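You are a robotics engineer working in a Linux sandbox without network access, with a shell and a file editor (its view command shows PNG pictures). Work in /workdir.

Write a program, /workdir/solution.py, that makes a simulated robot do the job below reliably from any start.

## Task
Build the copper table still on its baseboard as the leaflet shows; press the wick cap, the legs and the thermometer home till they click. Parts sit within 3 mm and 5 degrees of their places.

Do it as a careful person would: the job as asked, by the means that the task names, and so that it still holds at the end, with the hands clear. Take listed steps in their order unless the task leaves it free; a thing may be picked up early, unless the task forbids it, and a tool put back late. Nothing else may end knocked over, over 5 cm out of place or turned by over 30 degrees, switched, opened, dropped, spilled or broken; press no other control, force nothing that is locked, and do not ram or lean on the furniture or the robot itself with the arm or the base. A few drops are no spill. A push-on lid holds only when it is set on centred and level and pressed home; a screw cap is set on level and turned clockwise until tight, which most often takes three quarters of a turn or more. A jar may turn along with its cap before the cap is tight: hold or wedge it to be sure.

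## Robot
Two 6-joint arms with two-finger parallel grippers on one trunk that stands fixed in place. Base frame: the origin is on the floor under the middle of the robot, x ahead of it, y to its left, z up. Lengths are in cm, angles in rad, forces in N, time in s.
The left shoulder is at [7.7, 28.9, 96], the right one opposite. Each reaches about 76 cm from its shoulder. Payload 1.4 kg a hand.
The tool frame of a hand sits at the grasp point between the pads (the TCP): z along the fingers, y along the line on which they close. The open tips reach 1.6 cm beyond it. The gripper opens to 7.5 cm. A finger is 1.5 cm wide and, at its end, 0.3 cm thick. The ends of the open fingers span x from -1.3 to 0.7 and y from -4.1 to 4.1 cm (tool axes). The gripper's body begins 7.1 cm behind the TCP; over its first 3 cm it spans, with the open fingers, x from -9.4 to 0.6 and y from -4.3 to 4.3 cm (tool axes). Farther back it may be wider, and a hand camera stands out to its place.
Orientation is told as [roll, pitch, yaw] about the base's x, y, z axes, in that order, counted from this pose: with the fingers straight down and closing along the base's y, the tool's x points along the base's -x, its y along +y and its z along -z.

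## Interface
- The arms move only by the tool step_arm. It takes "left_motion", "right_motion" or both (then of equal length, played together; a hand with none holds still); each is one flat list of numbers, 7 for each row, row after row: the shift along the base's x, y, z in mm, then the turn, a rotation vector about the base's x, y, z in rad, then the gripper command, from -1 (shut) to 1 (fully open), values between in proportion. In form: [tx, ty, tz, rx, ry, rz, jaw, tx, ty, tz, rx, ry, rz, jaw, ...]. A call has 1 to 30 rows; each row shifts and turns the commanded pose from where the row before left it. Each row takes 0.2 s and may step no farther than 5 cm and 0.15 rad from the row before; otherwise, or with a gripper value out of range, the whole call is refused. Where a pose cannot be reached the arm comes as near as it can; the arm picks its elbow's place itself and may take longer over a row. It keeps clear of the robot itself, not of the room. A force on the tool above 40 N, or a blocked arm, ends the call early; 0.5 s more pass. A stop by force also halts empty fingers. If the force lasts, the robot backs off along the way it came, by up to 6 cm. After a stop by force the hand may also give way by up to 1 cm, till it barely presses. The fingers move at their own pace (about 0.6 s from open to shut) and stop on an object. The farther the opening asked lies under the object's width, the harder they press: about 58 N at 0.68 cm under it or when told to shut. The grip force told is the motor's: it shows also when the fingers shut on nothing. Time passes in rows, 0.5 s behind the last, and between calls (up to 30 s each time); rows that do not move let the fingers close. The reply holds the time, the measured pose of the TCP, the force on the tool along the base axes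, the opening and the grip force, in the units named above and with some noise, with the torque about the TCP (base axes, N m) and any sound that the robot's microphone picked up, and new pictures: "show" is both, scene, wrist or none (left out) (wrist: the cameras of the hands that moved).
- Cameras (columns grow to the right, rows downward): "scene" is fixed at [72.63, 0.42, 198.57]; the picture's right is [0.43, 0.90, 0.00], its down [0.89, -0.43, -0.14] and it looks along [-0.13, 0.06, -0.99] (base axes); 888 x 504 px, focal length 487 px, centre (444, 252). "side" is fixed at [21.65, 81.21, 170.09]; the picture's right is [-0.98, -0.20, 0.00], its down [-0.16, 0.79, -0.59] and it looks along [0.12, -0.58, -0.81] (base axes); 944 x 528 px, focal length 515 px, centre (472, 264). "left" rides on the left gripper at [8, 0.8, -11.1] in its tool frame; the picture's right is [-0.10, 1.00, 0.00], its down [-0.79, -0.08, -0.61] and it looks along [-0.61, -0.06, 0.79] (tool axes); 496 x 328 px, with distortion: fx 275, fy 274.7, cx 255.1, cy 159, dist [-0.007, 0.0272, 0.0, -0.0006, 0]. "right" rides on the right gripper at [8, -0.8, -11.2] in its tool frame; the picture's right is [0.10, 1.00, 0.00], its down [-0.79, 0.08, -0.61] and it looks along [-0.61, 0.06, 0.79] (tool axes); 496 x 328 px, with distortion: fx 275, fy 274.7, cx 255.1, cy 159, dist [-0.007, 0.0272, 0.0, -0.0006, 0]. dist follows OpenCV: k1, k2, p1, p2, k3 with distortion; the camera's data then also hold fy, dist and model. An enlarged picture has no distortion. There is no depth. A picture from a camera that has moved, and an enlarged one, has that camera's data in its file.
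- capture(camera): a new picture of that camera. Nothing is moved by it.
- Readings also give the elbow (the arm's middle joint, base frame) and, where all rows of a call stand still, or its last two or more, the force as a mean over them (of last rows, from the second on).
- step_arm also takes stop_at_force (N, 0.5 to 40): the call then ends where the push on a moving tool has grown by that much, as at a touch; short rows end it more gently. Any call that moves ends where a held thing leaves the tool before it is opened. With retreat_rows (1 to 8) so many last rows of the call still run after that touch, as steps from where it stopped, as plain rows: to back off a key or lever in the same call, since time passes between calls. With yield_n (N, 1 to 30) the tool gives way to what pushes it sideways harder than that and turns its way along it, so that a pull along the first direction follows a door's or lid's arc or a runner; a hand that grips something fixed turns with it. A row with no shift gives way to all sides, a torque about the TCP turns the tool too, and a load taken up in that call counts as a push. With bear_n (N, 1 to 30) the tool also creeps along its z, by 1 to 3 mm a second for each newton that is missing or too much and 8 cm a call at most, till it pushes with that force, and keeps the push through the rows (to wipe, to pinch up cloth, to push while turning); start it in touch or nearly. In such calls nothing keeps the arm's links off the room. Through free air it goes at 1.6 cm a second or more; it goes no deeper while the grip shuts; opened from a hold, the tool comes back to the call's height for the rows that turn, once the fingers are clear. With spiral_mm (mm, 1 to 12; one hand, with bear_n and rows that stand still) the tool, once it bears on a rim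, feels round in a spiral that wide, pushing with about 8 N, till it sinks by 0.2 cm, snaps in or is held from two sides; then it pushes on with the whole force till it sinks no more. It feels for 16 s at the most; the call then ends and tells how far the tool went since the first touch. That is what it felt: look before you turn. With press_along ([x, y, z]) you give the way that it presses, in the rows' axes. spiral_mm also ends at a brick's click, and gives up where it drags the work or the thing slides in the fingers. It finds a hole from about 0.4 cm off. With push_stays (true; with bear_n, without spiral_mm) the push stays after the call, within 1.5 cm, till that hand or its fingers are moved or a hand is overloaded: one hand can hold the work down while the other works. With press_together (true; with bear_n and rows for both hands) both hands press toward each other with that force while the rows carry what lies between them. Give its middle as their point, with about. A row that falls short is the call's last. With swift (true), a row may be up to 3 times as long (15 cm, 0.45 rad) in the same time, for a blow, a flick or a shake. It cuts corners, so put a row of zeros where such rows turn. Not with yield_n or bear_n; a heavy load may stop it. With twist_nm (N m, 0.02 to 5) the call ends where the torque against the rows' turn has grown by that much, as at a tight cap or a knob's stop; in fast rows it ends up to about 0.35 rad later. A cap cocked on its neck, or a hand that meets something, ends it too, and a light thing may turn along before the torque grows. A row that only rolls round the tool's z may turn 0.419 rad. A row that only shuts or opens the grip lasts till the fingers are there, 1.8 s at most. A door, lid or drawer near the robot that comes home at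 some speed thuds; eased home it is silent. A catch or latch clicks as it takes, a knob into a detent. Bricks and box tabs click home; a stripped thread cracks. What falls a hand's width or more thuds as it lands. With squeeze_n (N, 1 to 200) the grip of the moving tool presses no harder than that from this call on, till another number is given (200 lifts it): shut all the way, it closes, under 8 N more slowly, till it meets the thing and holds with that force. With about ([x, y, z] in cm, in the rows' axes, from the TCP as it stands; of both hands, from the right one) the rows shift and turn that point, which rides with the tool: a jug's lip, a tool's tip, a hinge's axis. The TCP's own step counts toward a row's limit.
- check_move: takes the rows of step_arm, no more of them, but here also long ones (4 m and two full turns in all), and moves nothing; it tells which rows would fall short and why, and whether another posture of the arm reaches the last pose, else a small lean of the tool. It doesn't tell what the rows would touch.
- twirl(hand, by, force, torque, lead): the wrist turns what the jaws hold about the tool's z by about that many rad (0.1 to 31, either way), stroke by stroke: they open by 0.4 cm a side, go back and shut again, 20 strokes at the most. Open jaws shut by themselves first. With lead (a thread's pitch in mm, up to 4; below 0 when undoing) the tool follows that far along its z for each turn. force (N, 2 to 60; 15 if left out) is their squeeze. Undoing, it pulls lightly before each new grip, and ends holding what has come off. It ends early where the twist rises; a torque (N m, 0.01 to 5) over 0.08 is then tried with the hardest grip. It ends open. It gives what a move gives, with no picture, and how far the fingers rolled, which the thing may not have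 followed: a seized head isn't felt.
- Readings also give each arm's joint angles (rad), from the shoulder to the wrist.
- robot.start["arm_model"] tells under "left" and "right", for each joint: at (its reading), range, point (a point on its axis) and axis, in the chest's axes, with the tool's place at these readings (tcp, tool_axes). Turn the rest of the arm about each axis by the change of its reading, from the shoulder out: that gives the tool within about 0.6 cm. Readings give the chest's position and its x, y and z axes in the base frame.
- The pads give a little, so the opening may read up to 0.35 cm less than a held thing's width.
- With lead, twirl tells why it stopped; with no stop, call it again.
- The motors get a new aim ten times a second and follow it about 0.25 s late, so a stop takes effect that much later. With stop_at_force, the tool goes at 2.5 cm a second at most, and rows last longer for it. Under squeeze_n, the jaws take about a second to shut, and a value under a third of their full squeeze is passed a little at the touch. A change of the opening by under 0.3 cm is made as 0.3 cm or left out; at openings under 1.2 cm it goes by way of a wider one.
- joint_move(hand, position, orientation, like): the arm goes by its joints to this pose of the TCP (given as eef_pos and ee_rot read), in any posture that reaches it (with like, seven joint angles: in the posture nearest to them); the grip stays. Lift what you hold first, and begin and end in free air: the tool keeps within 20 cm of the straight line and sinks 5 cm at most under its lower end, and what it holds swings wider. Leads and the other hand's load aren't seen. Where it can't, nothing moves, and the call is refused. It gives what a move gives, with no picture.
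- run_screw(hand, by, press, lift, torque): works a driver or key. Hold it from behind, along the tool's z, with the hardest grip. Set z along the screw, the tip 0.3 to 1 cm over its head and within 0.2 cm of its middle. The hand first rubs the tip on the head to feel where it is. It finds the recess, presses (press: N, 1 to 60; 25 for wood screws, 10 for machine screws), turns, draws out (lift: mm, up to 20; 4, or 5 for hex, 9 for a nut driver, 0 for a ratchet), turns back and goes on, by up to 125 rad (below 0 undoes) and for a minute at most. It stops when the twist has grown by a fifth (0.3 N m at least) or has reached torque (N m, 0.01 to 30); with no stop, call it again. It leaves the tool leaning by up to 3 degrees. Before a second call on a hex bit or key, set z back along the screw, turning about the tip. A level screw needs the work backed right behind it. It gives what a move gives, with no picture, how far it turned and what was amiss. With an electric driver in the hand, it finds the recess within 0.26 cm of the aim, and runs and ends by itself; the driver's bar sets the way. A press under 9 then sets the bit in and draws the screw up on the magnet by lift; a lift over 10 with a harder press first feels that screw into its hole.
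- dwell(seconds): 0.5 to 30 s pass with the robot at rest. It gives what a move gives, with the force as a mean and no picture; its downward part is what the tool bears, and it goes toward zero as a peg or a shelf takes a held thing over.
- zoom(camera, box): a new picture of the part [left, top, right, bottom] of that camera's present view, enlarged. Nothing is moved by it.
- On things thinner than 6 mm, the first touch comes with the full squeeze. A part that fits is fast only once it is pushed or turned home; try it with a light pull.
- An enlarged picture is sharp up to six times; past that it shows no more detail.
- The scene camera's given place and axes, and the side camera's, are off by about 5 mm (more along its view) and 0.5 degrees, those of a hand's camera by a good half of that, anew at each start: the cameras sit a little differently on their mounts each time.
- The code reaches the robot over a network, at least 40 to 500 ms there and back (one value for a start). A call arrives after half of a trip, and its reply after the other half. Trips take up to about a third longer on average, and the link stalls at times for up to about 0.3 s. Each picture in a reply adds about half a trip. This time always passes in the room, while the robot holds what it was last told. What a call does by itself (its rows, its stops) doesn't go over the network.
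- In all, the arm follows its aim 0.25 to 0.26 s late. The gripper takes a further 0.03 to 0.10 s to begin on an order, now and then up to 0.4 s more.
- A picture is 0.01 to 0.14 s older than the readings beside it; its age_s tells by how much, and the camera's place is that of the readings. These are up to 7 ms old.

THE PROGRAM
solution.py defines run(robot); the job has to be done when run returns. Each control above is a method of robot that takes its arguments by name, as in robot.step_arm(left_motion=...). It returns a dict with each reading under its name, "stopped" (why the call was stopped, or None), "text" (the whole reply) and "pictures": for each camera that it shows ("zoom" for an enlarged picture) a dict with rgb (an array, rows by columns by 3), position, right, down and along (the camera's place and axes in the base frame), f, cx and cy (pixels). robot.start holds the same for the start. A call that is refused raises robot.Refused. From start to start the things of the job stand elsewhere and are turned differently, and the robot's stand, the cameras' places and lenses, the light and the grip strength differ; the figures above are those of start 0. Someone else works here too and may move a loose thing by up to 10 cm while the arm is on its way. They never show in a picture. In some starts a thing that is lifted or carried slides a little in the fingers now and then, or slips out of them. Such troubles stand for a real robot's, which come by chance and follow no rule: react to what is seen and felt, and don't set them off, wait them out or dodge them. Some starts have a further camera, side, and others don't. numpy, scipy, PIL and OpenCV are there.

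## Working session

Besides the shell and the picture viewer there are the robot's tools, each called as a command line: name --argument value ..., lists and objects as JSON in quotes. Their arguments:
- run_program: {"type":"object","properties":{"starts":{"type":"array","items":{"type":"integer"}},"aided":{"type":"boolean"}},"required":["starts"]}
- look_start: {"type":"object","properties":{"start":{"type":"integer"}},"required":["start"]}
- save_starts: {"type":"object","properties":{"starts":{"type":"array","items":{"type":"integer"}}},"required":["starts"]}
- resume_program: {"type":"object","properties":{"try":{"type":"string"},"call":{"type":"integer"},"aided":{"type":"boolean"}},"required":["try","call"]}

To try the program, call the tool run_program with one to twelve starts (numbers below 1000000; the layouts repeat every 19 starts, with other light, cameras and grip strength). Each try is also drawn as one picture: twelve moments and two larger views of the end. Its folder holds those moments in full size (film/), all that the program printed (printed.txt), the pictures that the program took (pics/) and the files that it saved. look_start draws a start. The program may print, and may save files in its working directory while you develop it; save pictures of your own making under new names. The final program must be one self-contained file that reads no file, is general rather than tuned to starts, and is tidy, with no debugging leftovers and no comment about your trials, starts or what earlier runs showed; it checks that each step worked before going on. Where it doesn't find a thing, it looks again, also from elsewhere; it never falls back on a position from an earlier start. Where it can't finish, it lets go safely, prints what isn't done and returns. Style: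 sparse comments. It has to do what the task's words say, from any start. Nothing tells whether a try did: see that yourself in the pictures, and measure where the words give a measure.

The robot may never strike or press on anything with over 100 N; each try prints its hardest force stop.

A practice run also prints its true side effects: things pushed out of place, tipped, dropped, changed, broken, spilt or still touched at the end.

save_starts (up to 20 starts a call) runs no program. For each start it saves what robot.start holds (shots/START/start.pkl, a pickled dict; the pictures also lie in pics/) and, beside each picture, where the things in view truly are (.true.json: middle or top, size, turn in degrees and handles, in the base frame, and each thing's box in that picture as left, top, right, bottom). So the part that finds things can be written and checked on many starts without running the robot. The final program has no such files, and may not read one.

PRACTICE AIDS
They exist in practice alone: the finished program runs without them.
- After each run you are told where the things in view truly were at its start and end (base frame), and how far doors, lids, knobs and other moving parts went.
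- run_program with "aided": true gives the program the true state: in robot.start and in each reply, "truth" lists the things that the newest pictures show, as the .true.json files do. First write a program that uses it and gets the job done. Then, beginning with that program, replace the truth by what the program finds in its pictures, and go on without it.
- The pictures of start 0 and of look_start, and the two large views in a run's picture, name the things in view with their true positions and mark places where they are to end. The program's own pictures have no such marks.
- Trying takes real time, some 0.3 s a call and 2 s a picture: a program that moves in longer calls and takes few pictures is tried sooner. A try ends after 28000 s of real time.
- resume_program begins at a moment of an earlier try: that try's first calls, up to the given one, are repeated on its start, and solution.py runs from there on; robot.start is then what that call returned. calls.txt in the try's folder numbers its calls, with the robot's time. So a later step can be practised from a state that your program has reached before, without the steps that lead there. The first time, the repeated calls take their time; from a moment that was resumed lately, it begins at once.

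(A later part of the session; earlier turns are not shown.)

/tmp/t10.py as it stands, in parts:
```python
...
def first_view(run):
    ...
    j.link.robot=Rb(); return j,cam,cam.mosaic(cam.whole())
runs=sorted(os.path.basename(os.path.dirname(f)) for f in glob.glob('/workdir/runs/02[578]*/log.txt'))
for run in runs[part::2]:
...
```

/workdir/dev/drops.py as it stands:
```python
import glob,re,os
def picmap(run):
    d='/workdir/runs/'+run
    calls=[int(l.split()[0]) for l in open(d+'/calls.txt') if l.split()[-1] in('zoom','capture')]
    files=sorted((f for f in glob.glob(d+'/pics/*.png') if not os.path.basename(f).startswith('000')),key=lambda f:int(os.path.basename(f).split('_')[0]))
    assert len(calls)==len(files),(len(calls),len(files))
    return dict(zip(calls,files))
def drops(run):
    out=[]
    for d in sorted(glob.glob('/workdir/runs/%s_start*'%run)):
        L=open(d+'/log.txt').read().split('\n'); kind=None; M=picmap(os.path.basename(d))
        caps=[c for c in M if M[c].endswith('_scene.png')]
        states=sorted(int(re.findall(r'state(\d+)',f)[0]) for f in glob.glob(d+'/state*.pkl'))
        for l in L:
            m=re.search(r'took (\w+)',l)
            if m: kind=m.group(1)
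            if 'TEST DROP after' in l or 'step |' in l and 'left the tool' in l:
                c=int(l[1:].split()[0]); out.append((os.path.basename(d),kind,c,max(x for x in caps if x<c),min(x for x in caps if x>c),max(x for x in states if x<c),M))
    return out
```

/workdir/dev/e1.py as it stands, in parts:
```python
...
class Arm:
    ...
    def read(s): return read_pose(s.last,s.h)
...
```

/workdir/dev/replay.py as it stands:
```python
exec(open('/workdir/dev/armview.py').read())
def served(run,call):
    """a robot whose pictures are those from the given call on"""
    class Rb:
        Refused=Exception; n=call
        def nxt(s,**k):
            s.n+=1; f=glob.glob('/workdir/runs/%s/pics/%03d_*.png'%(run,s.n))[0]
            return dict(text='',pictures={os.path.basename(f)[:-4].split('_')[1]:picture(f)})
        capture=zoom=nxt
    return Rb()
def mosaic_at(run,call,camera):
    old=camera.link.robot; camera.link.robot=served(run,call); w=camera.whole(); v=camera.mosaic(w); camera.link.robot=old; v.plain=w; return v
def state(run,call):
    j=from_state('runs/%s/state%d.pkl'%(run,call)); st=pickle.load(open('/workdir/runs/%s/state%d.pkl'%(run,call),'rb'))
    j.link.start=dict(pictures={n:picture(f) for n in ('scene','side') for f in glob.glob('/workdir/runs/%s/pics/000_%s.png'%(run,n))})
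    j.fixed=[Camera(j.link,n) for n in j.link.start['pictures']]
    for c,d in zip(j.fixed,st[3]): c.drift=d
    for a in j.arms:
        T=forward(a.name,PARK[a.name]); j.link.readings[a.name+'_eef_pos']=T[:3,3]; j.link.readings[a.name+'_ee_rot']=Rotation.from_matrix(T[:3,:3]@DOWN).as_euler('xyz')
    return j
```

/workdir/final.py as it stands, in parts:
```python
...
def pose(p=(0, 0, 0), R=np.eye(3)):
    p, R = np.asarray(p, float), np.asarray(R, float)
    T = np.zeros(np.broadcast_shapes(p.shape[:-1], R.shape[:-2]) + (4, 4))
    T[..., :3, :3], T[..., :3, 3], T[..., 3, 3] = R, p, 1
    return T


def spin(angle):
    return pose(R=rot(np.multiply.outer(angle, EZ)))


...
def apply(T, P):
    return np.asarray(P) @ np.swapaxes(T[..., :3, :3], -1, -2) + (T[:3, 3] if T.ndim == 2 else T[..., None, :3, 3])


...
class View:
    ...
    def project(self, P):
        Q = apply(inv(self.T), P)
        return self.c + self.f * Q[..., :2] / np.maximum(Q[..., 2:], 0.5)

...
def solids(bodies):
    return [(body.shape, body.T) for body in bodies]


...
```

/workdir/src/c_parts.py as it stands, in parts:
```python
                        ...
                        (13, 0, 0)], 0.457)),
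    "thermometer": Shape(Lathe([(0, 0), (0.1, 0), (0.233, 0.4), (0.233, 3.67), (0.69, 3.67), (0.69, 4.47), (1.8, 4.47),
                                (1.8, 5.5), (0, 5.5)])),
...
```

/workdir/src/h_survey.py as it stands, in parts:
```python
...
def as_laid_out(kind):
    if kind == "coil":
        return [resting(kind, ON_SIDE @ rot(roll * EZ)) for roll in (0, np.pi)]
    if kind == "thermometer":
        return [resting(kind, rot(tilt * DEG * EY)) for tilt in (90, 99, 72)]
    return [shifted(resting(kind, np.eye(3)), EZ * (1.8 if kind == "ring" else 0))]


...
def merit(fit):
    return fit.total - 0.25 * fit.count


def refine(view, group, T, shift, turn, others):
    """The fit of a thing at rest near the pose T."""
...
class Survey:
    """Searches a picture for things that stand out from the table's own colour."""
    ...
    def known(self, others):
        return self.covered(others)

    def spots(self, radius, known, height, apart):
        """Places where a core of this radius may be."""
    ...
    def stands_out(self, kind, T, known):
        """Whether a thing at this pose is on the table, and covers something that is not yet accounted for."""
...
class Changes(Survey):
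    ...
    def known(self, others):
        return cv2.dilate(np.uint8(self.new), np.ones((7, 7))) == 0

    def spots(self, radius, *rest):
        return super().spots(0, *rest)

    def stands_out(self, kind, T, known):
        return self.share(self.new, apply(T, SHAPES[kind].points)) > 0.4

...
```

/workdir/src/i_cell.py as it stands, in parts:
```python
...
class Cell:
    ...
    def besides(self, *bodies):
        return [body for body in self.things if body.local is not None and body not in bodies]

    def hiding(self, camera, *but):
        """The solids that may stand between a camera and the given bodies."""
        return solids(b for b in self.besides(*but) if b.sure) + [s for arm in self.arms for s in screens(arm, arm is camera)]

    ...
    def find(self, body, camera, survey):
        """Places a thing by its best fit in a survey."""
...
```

View /workdir/pics/m.jpg

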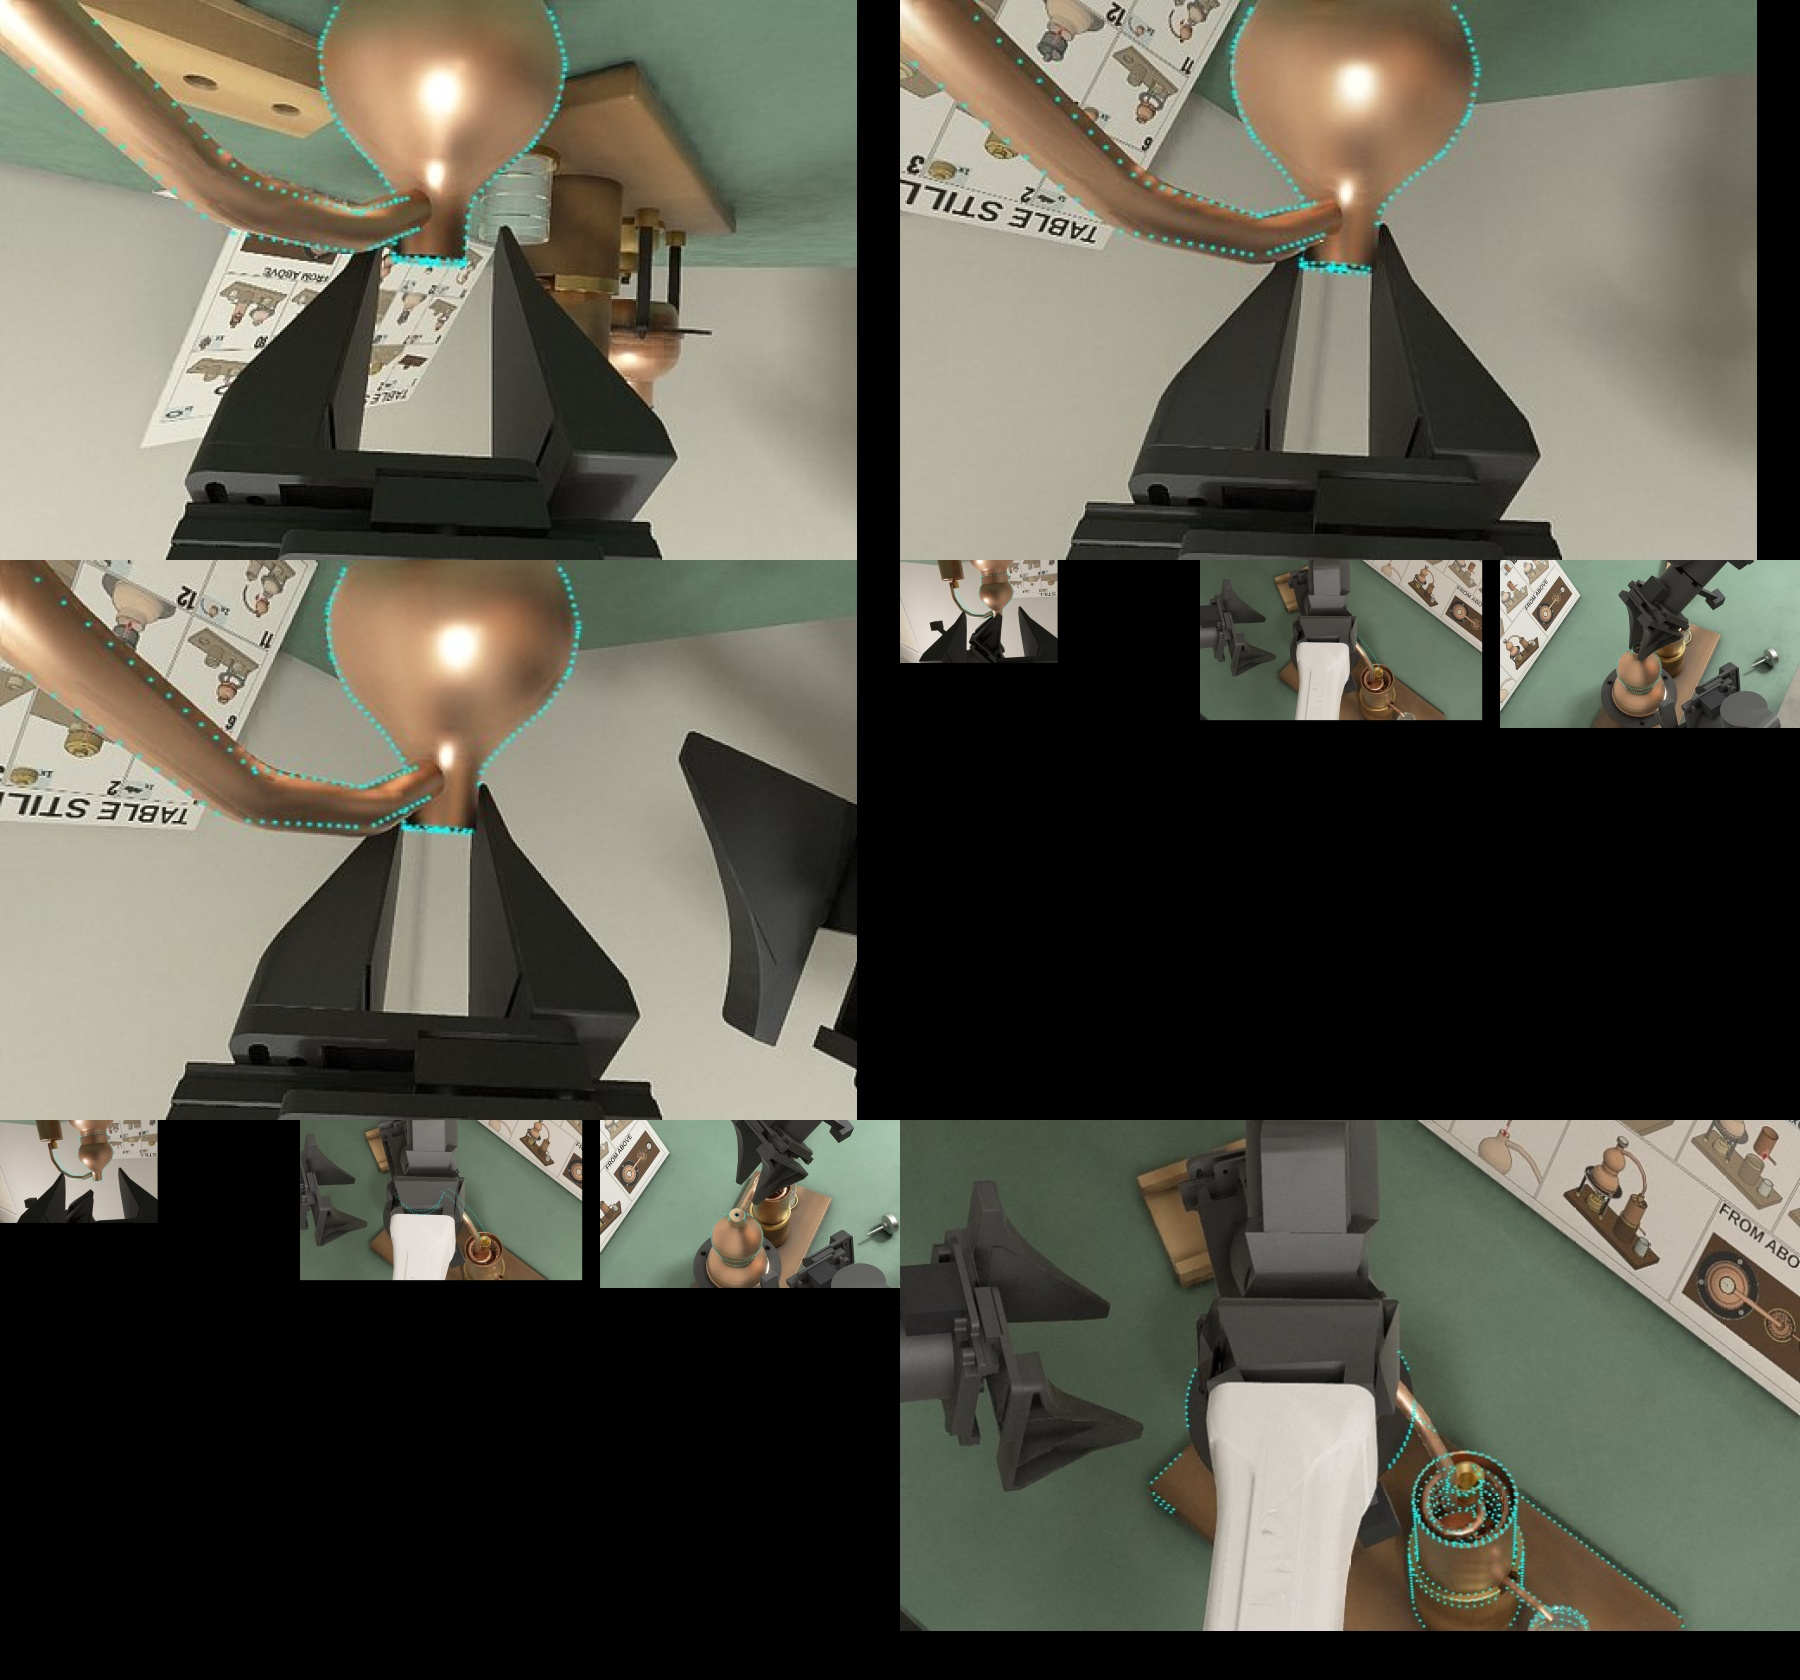

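```bash
cd /workdir; cat dev/legs.py | head -50; cat dev/bench.py; grep -n "detour head\|choose head" runs/028_start64/log.txt runs/025_start45/log.txt runs/030_start83/log.txt | head -30
```

```text
exec(open('/workdir/dev/bench.py').read())
def stand(j,arm,pic,width=None):
    T=camera_pose(pic)@inv(arm.given_mount); r=j.link.readings
    r[arm.name+'_eef_pos']=T[:3,3]; r[arm.name+'_ee_rot']=Rotation.from_matrix(T[:3,:3]@DOWN).as_euler('xyz')
    if width is not None: r[arm.name+'_grip_width']=width
def serve(j,pics):
    class Rb:
        Refused=Exception
        def zoom(s,**k): return dict(text='',pictures={'zoom':pics.pop(0)})
    j.link.robot=Rb()
def legcases(run):
    L=open('/workdir/runs/%s/log.txt'%run).read().split('\n'); out=[]
    for i,l in enumerate(L):
        m=re.search(r'choose leg \S+ (\w+) lean (\d+) z (\S+)',l)
        if not(m and 'STEP leg' in L[i-1]) or 'spot' not in L[i+1]: continue
        c=dict(run=run,st=int(L[i-1][1:].split()[0]),arm=m.group(1),lean=float(m.group(2)),z=float(m.group(3)),g=[],m=[],end='?',ms=[])
        for l in L[i+1:]:
            if not l.startswith('['): continue
            n=int(l[1:].split()[0])
            if 'took leg' in l: c['w']=float(l.split()[5])
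            if '  post ' in l: c['post']=l.split()[-1]
            if 'gauge leg' in l and 'post' not in c and n not in c['g']: c['g'].append(n)
            if 'register' in l and 'post' in c and len(c['m'])<4: c['m'].append(n)
            if 'SEATED' in l or 'MISHAP' in l or 'STEP' in l: c['end']=l.split('] ',1)[1][:40]; break
        if 'w' in c and c['g'] and c['lean']<60: out.append(c)
    return out
def replay(c,shots=None):
    j=state(c['run'],c['st']); M=picmap(c['run']); arm=j.arms[c['arm']=='right']; other=j.other(arm)
    part=next(p for p in j.parts if p.kind=='leg' and not p.clicked)
    if abs(part.T[2,2])<0.9: return None
    Rr=tool(0,c['lean']*DEG); Gg=pose([0,0,c['z']])@pose(-Rr@PAD,Rr); held=inv(Gg)
    part.parent,part.local,part.width,arm.load,part.gripped=arm,held,c['w'],part,held; out=[]
    def rel():
        ax=part.local[:3,2]; a0=held[:3,2]; ang=np.degrees(np.arctan2(np.cross(a0,ax)[1],a0@ax)); p=apply(inv(part.local),PAD)
        return '(%+.0f° s%+.1f o%.1f)'%(ang,p[2]-c['z'],norm(p[:2]))
    def shot(views):
        if shots is not None: shots.extend(cv2.resize(draw(v.around(part.centre,6),[(part.shape,part.T)],spacing=7),(360,360)) for v in views)
    for i,n in enumerate(c['g']):
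        pic=picture(M[n]); stand(j,arm,pic,c['w']); serve(j,[pic]); v=arm.look(part.centre,5)
        seen=j.gauge(arm,[v],*((0.25,4) if i==0 else (0.4,8))); out.append(rel()+('' if seen else '?')); shot([v])
    if c.get('post') in HANDS and len(c['m'])==4:
        for k in (0,2):
            pics=[picture(M[n]) for n in c['m'][k:k+2]]; stand(j,arm,pics[0]); stand(j,other,pics[1]); serve(j,list(pics))
            got=[]; g0=j.gauge
            def g(arm,views,*a): got[:]=views; return g0(arm,views,*a)
            j.gauge=g
            try: j.measure(arm,other,j.goal(part),k==0); out.append('|'+rel())
            except (Mishap,IndexError) as e: out.append('|!'+str(e)[:20])
            j.gauge=g0; shot(got)
    return out
exec(open('/workdir/dev/replay.py').read()); exec(open('/workdir/dev/drops.py').read())
def case(run,kind,c,b,a,st,M):
    j=state(run,st); cam=j.fixed[0]
    class Rb:
        Refused=Exception; n=a-1
        def nxt(s,**k):
            s.n+=1; f=M[s.n]; return dict(text='',pictures={os.path.basename(f)[:-4].split('_')[1]:picture(f)})
        capture=zoom=nxt
    cam.link.robot=Rb(); w=cam.whole(); v=cam.mosaic(w)
    part=next(p for p in j.parts if p.kind==kind and not j.board.bears(p))
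    return j,part,v,View(picture(M[b]),w.T),w
runs/028_start64/log.txt:33:[51 116s]   detour head inf None
runs/028_start64/log.txt:34:[51 116s]   detour head inf None
runs/028_start64/log.txt:778:[563 972s]   detour head inf None
runs/028_start64/log.txt:779:[563 972s]   detour head inf None
runs/025_start45/log.txt:48:[110 340s]   detour head inf None
runs/025_start45/log.txt:49:[110 340s]   detour head inf None
runs/025_start45/log.txt:71:[139 370s]   detour head inf None
runs/025_start45/log.txt:72:[139 370s]   detour head inf None
runs/025_start45/log.txt:391:[399 798s]   detour head inf None
runs/025_start45/log.txt:392:[399 798s]   detour head inf None
runs/030_start83/log.txt:33:[50 122s]   detour head inf None
runs/030_start83/log.txt:34:[50 122s]   detour head inf None
runs/030_start83/log.txt:459:[342 623s]   detour head inf None
runs/030_start83/log.txt:460:[342 623s]   detour head inf None
runs/030_start83/log.txt:955:[761 1399s]   choose head inf
runs/030_start83/log.txt:956:[761 1399s]   detour head inf None
runs/030_start83/log.txt:957:[761 1399s]   detour head inf None
runs/030_start83/log.txt:958:[761 1399s]   detour head inf None
runs/030_start83/log.txt:963:[766 1399s]   choose head inf
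runs/030_start83/log.txt:964:[766 1399s]   detour head inf None
runs/030_start83/log.txt:965:[766 1399s]   detour head inf None
runs/030_start83/log.txt:966:[766 1399s]   detour head inf None
runs/030_start83/log.txt:971:[771 1399s]   choose head inf
runs/030_start83/log.txt:972:[771 1399s]   detour head inf None
runs/030_start83/log.txt:973:[771 1399s]   detour head inf None
runs/030_start83/log.txt:974:[771 1399s]   detour head inf None
runs/030_start83/log.txt:979:[776 1399s]   choose head inf
runs/030_start83/log.txt:980:[776 1399s]   detour head inf None
runs/030_start83/log.txt:981:[776 1399s]   detour head inf None
runs/030_start83/log.txt:982:[776 1399s]   detour head inf None
```

View /workdir/runs/030_start84/pics/000_scene.png

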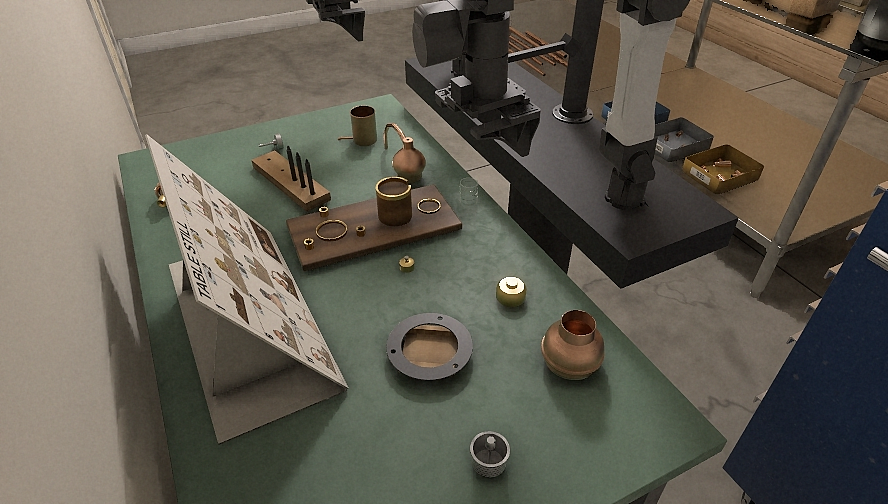

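```bash
cd /workdir; cat > /tmp/t24.py <<'E'
import sys; sys.argv=['x','0']
src=open('/tmp/t10.py').read().split("runs=sorted")[0]; exec(src)
run='030_start84'
j,cam,v=first_view(run); j.hiding=lambda camera,*but: solids(b for b in j.besides(*but) if b.sure); sv=Survey(v)
for b in j.things:
    if b.kind=='thermometer': break
    j.find(b,cam,sv)
others=j.hiding(cam,b); known=sv.known(others)
pickle.dump((v.rgb,v.T,v.f,v.c,[(x.kind,x.T,x.sure) for x in j.besides()]),open('/tmp/s84.pkl','wb'))
print([np.round(s,1) for s in sv.spots(0.3,known,75.8,4)])
for f in sv.find('thermometer',as_laid_out('thermometer'),others): print(apply(f.T,b.shape.centre),f.T[:3,2],f.score,f.count,merit(f))
T=pose([56,-36,0])@spin(0)@as_laid_out('thermometer')[0]
for yaw in 0,180:
  for rest in as_laid_out('thermometer'):
    T=pose([56+(2.2 if yaw==0 else -2.2),-36,0])@spin(yaw*DEG)@rest; f=refine(v,[(b.shape,np.eye(4))],T,1,10,others); print('true?',yaw,apply(f.T,b.shape.centre),f.T[:3,2],f.score,f.count,sv.stands_out('thermometer',f.T,known))
img=sv.flat.rgb.copy(); img[known]//=2; img[sv.bare,2]=200
uv=v.project(np.array([45,-36,76.])).astype(int); a=v.rgb[uv[1]-150:uv[1]+150,uv[0]-300:uv[0]+300]
img=cv2.resize(img,tuple(v.size),interpolation=0)[uv[1]-150:uv[1]+150,uv[0]-300:uv[0]+300]
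cv2.imwrite('/workdir/pics/m.jpg',cv2.resize(np.vstack([a,img]),None,fx=1.6,fy=1.6)[...,::-1])
E
python3 /tmp/t24.py
```

```text
[array([ 21.3, -49. ,   0. ]), array([ 29.2, -50.4,   0. ]), array([ 18.7, -41. ,   0. ]), array([ 37.3, -50.3,   0. ]), array([ 45.4, -50.2,   0. ]), array([ 31.9, -40.1,   0. ]), array([ 18.7, -32.9,   0. ]), array([ 53.4, -50.1,   0. ]), array([ 61.4, -50. ,   0. ]), array([ 34.2, -32.1,   0. ]), array([ 18.7, -24.8,   0. ]), array([ 69.4, -49.8,   0. ]), array([ 76.6, -49.8,   0. ]), array([ 54.3, -37.3,   0. ]), array([ 18.6, -16.7,   0. ]), array([ 36.9, -28. ,   0. ]), array([ 41.1, -30.8,   0. ]), array([ 86.9, -47.8,   0. ]), array([18.6, -8.7,  0. ]), array([ 90. , -39.7,   0. ]), array([18.6, -0.6,  0. ]), array([ 86.5, -31.6,   0. ]), array([ 90.6, -32. ,   0. ]), array([18.5,  7.4,  0. ]), array([ 86.4, -23.5,   0. ]), array([ 89.8, -23. ,   0. ]), array([18.5, 15.4,  0. ]), array([ 89.7, -14.9,   0. ]), array([18.4, 23.4,  0. ]), array([89.6, -6.9,  0. ]), array([18.5, 31.5,  0. ]), array([89.5,  1.2,  0. ]), array([18.5, 39.5,  0. ]), array([89.4,  9.2,  0. ]), array([18.5, 47.5,  0. ]), array([89.2, 17.3,  0. ]), array([18.5, 55.5,  0. ]), array([89.1, 25.3,  0. ]), array([18.5, 63.6,  0. ]), array([67.5, 38.6,  0. ]), array([89. , 33.3,  0. ]), array([75.6, 38.8,  0. ]), array([21.7, 69.5,  0. ]), array([80.8, 39. ,  0. ]), array([88.9, 41.3,  0. ]), array([29.8, 71.3,  0. ]), array([35.2, 71.4,  0. ])]
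[ 31.89 -38.14  75.82] [-0.94  0.33  0.  ] 0.2955564952269235 75 3.4167371420192616
[ 32.44 -38.    75.86] [ 0.96 -0.29  0.02] 0.3431893118541771 75 6.989198389063283
[ 28.68 -42.71  75.14] [0.6  0.71 0.38] 0.22855172267884694 48 -1.029517311415347
[ 32.25 -38.67  75.78] [ 0.97 -0.26  0.02] 0.2878632387653083 74 2.801879668632811
[ 32.19 -43.59  75.05] [-0.    0.96  0.27] 0.153144890917243 41 -3.971059472393037
[ 32.36 -38.38  75.81] [ 0.96 -0.29  0.02] 0.3079629174925885 75 4.347218811944135
true? 0 [ 56.11 -36.09  75.8 ] [ 1.   -0.   -0.02] 0.13795239115863756 75 False
true? 0 [ 57.26 -35.36  76.15] [ 0.98  0.05 -0.2 ] 0.1659679304813002 79 False
true? 0 [ 55.96 -35.9   75.1 ] [0.95 0.07 0.3 ] 0.1150252272990357 76 False
true? 180 [ 56.29 -36.1   75.8 ] [-1.    0.06  0.03] 0.4277807907649988 93 True
true? 180 [ 56.5  -35.5   76.14] [-1.   -0.04 -0.04] 0.40574255703622986 94 True
true? 180 [ 55.95 -36.76  75.13] [-0.98  0.05  0.21] 0.257955194227873 78 True
```

View /workdir/pics/m.jpg

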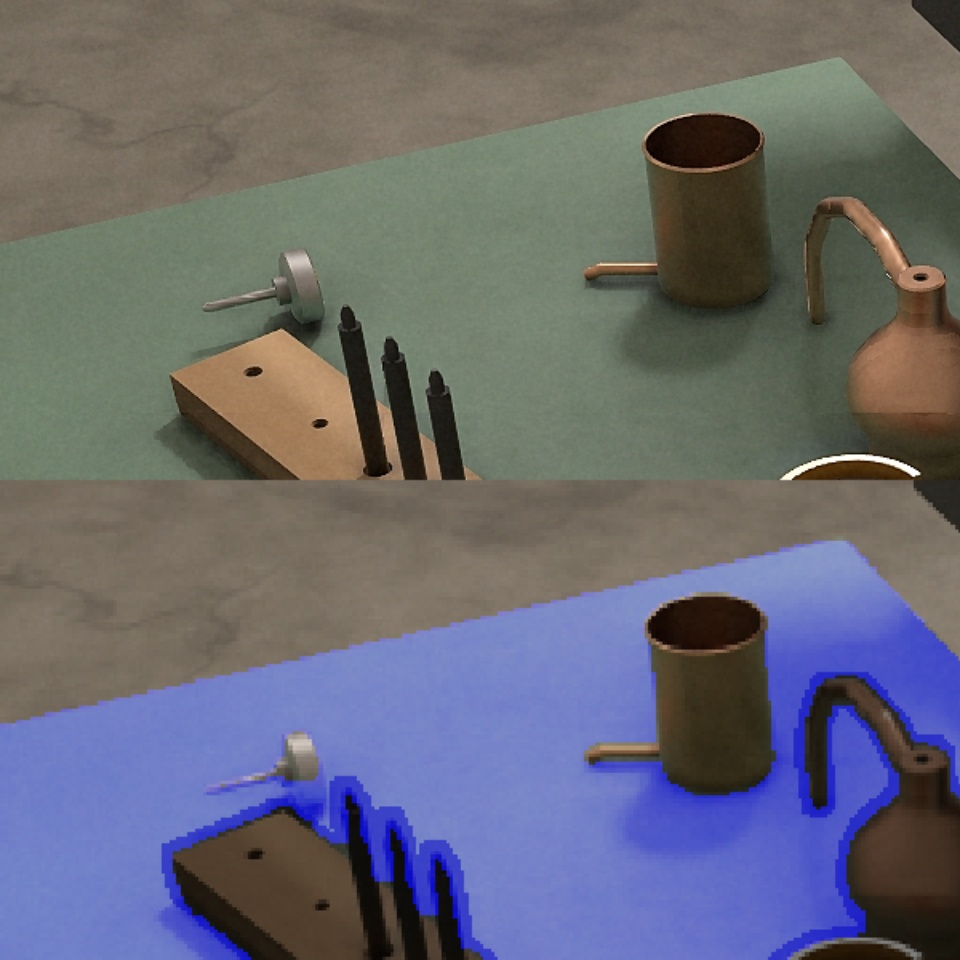

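```bash
cd /workdir; wc -l src/*.py; cat dev/final.sh; cat src/h_plan.py
```

```text
    85 src/a_math.py
   181 src/b_shapes.py
    69 src/c_parts.py
   207 src/d_view.py
    68 src/e_kin.py
   238 src/f_arm.py
   159 src/g_room.py
   114 src/h_plan.py
   234 src/h_survey.py
   252 src/i_cell.py
   457 src/k_job.py
  2064 total
#!/bin/bash
cd /workdir; for f in src/*.py; do cat $f; [ $f != src/k_job.py ] && echo; done | python3 -c "
import sys,re
s=sys.stdin.read(); s=re.sub(r'\n{2,}(# -{20})',r'\n\n\n\1',s); open('/workdir/final.py','w').write(s.rstrip()+'\n')"

# ---------------------------------------------------------------- the steps, and how each part is held

# on, at: its seat; gates: the heights over the seat at which it enters something; play: how far aside it may be then;
# turns: in how many turned ways it fits (36 for round parts); click: the push (N) to allow for;
# pads: (height on its axis, width there, cost) of the places to grip it
Part = collections.namedtuple("Part", "on at gates play turns click squeeze pads")
KIT = {
    "burner": Part("baseboard", (BURNER_X, 0, BOARD_TOP), [0.62], 0.11, 36, 0, 200, [(2.0, 5.2, 0)]),
    "cap": Part("burner", (0, 0, 2.76), [0.84], 0.06, 36, 14, 200, [(1.4, 2.7, 0)]),
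    "leg": Part("baseboard", (BURNER_X, 0, BOARD_TOP), [1.41], 0.06, 36, 20, 200, [(5, 1, 0), (6.5, 1, 0.1), (8, 1, 0.3)]),
    "ring": Part("baseboard", (BURNER_X, 0, BOARD_TOP + 9), [1.0], 0.13, 3, 0, 200, [(0.45, 2.3, 0)]),
    "boiler": Part("ring", (0, 0, -2.2), [2.55], 0.1, 36, 0, 200, [(8.15, 5, 0)]),
    "sieve": Part("boiler", (0, 0, 5.38), [3.1], 0.1, 36, 0, 200, [(5.1, 1.27, 0)]),
    "glass": Part("baseboard", (GLASS_X, 0, BOARD_TOP), [0.52], 0.11, 36, 0, 25, [(3.4, 3.8, 0)]),
    "cooler": Part("baseboard", (PEDESTAL_X, 0, 8.03), [0.84], 0.06, 1, 0, 200, [(5, 5.74, 0), (6.6, 5.74, 0.1)]),
    "coil": Part("cooler", (0, 0, 0.3), [7.5, 5, 1.6], 0.1, 36, 0, 200, [(9, 1.88, 0), (4.8, 5.3, 2), (0.9, 0.56, 3)]),
    "head": Part("boiler", (0, 0, 7.7), [3.3, 1.3], 0.07, 1, 0, 200, [(8.7, 2.16, 0)]),
    "thermometer": Part("head", (0, 0, 5.62), [3.67], 0.08, 36, 18, 200, [(5, 3.6, 0), (2.6, 0.47, 2)]),
}
# Further pads for a part that has fallen over, each with its distance from the axis.
SPARE = {"burner": [(1, 5.2, 0.5, 0)], "sieve": [(1.9, 4.58, 1, 0)], "head": [(2.2, 0.91, 2, 13)], "leg": [(2, 1, 1, 0)]}
# A tight part is pressed straight first, then rocked by so many degrees.
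SWAYS = {"thermometer": [0, 2, 3, 2, 4], "leg": [0, 1.5], "cap": [0, 1.5]}
Plan = collections.namedtuple("Plan", "cost arm hold width")
TURNS = spin(np.arange(36) * 10 * DEG)
NO_PLAN = Plan(np.inf, None, None, None)
LOOSE = 1.4


@functools.lru_cache
def holds(kind, tumbled):
    """Tool poses in a part's frame, by hold and by turn about its axis; the widths and costs of the holds."""
    lies, found = kind in ("coil", "thermometer"), []
    leans, handiest = (np.arange(-180, 180, 8), 80 if lies else 40) if lies or tumbled else (np.arange(-24, 100, 8), 12)
    points = [(-0.3, -5.65), (-0.3, 5.65)] if kind == "ring" else [(0, 0)]
    pads = [(*pad, 0) for pad in KIT[kind].pads] + SPARE.get(kind, []) * tumbled
    for (z, width, cost, aside), lean, (x, y) in itertools.product(pads, leans, points):
        R = tool(0, lean * DEG)
        ways = [(0 * EZ, 0), (-0.55 * R[:, 2], 0.8)][:1 + (lies or tumbled)]
        if kind == "ring" or kind == "leg" and tumbled:
            # What lies flat on the table is pinched with the very corners of the fingertips.
            up = EZ if kind == "ring" else -np.sign(R[0, 2]) * EX
            ways = [ways[0], (up * (np.abs(up @ R) @ [0.7, 0, 1] - 0.35), 3)]
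        # A lying leg may be met aslant: the closing fingers swing it round.
        slants = (0, -0.5, 0.5) if kind == "leg" and tumbled and lean % 24 == 12 else (0,)
        found += [(pose(aside * EX) @ TURNS @ pose([x, y, z], rot(slant * EX)) @ pose(shy - R @ PAD, R), width,
                   cost + more + abs(lean - handiest) / 80 + 8 * abs(slant)) for slant in slants for shy, more in ways[slant != 0:]]
    if kind == "thermometer":
        found += [(TURNS @ pose(5 * EZ - 2.45 * R[:, 2], R), 1.03, 2) for R in tool(0, 0, [-90 * DEG, 90 * DEG])]
    return tuple(map(np.array, zip(*found)))


def holds_between(part, *poses):
    return holds(part.kind, bool(min(T[2, 2] for T in poses) < 0.95))


def opening(width):
    return np.minimum(width + LOOSE, OPEN)


def failed(arm, q):
    """How often a step has gone wrong in about this posture."""
    return sum(np.abs(q - bad).max(-1) < 0.3 for bad in arm.shunned)


def effort(arm, room, T, width, wanted=True, push=0):
    """How awkward each tool pose is for an arm: infinite where it is out of reach or has no room."""
    q, slack = arm.solve(T)
    cost = 7 * np.maximum(0.18 - slack, 0) + 0.3 * np.abs(q[..., 4]) + 0.1 * np.abs(q[..., 5])
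    cost = np.where((slack > 0.025) & wanted, cost + 1.5 * failed(arm, q), np.inf)
    ok = np.isfinite(cost)
    if push and ok.any():
        aims = arm.pressing(q[ok], push)
        free = (aims > LOW + [0, 0, CRANK + 0.1, 0, 0, 0]).all(1) & (aims < HIGH).all(1) & (trunk_gap(arm, aims) > 0.3)
        cost[ok] += np.where(free, 2 * np.abs(aims - q[ok]).max(1), np.inf)
        ok = np.isfinite(cost)
    if room is not None and ok.any():
        fingers, rest, _ = room.gaps(arm, q[ok], np.broadcast_to(width, ok.shape)[ok]).T
        crowd = 2.5 * np.maximum(0.65 - fingers, 0) + 0.6 * np.maximum(1.6 - rest, 0)
        cost[ok] += np.where((fingers > 0.08) & (rest > 0.1), crowd, np.inf)
    return cost


def best_turn(cost, turns):
    """For each hold, the least cost among the turns that leave a part looking the same."""
    return np.tile(cost.reshape(*cost.shape[:-1], turns, -1).min(-2), turns)


def way_out(arm, room, T, width, rise):
    """The shift that takes open fingers clear of a part, if there is one and the hand can also rise."""
    back = -T[:3, 2]
    ways = unit([back, 2 * back + EZ, back + EZ, back + 2.5 * EZ, EZ, back - 0.4 * EZ, EZ]) * np.r_[np.full(6, 4.5), rise][:, None]
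    q, slack = arm.solve(shifted(T, ways[:, None] * np.linspace(0.2, 1, 5)[:, None]))
    gaps = room.gaps(arm, q, width)
    score = np.minimum(gaps[..., 0], 0.6).mean(1) + 0.3 * gaps[:, -1, :2].min(1) - 0.02 * np.arange(7)
    ok = (slack.min(1) > 0.01) & (gaps[..., :2].min((1, 2)) > 0.05)
    if slack[-1].min() > 0.01 and gaps[-1, :, 1].min() > 0.05 and ok[:-1].any():
        return ways[np.argmax(np.where(ok, score, -9)[:-1])]


SIGHT = unit([-0.4, 0, 0.92])


def vantages(arm, room, point, ranges, lowest=0):
    """Postures with room to spare from which a hand's camera has the point in clear view, and where that camera is."""
    yaw, lean, far = np.reshape(np.meshgrid(np.arange(24) * 15 * DEG, np.arange(-12, 73, 12) * DEG, ranges), (3, -1))
    R = tool(yaw, lean)
    eye = point - R @ SIGHT * far[:, None]
    T = pose(eye - R @ arm.mount[:3, 3], R)
    q, slack = arm.solve(T)
    ok = (slack > 0.1) & (np.minimum(T[:, 2, 3], eye[:, 2] - 2) > lowest)
    ok[ok] = room.gaps(arm, q[ok], arm.jaw).min(-1) > 1.9
    return q[ok], eye[ok]
```

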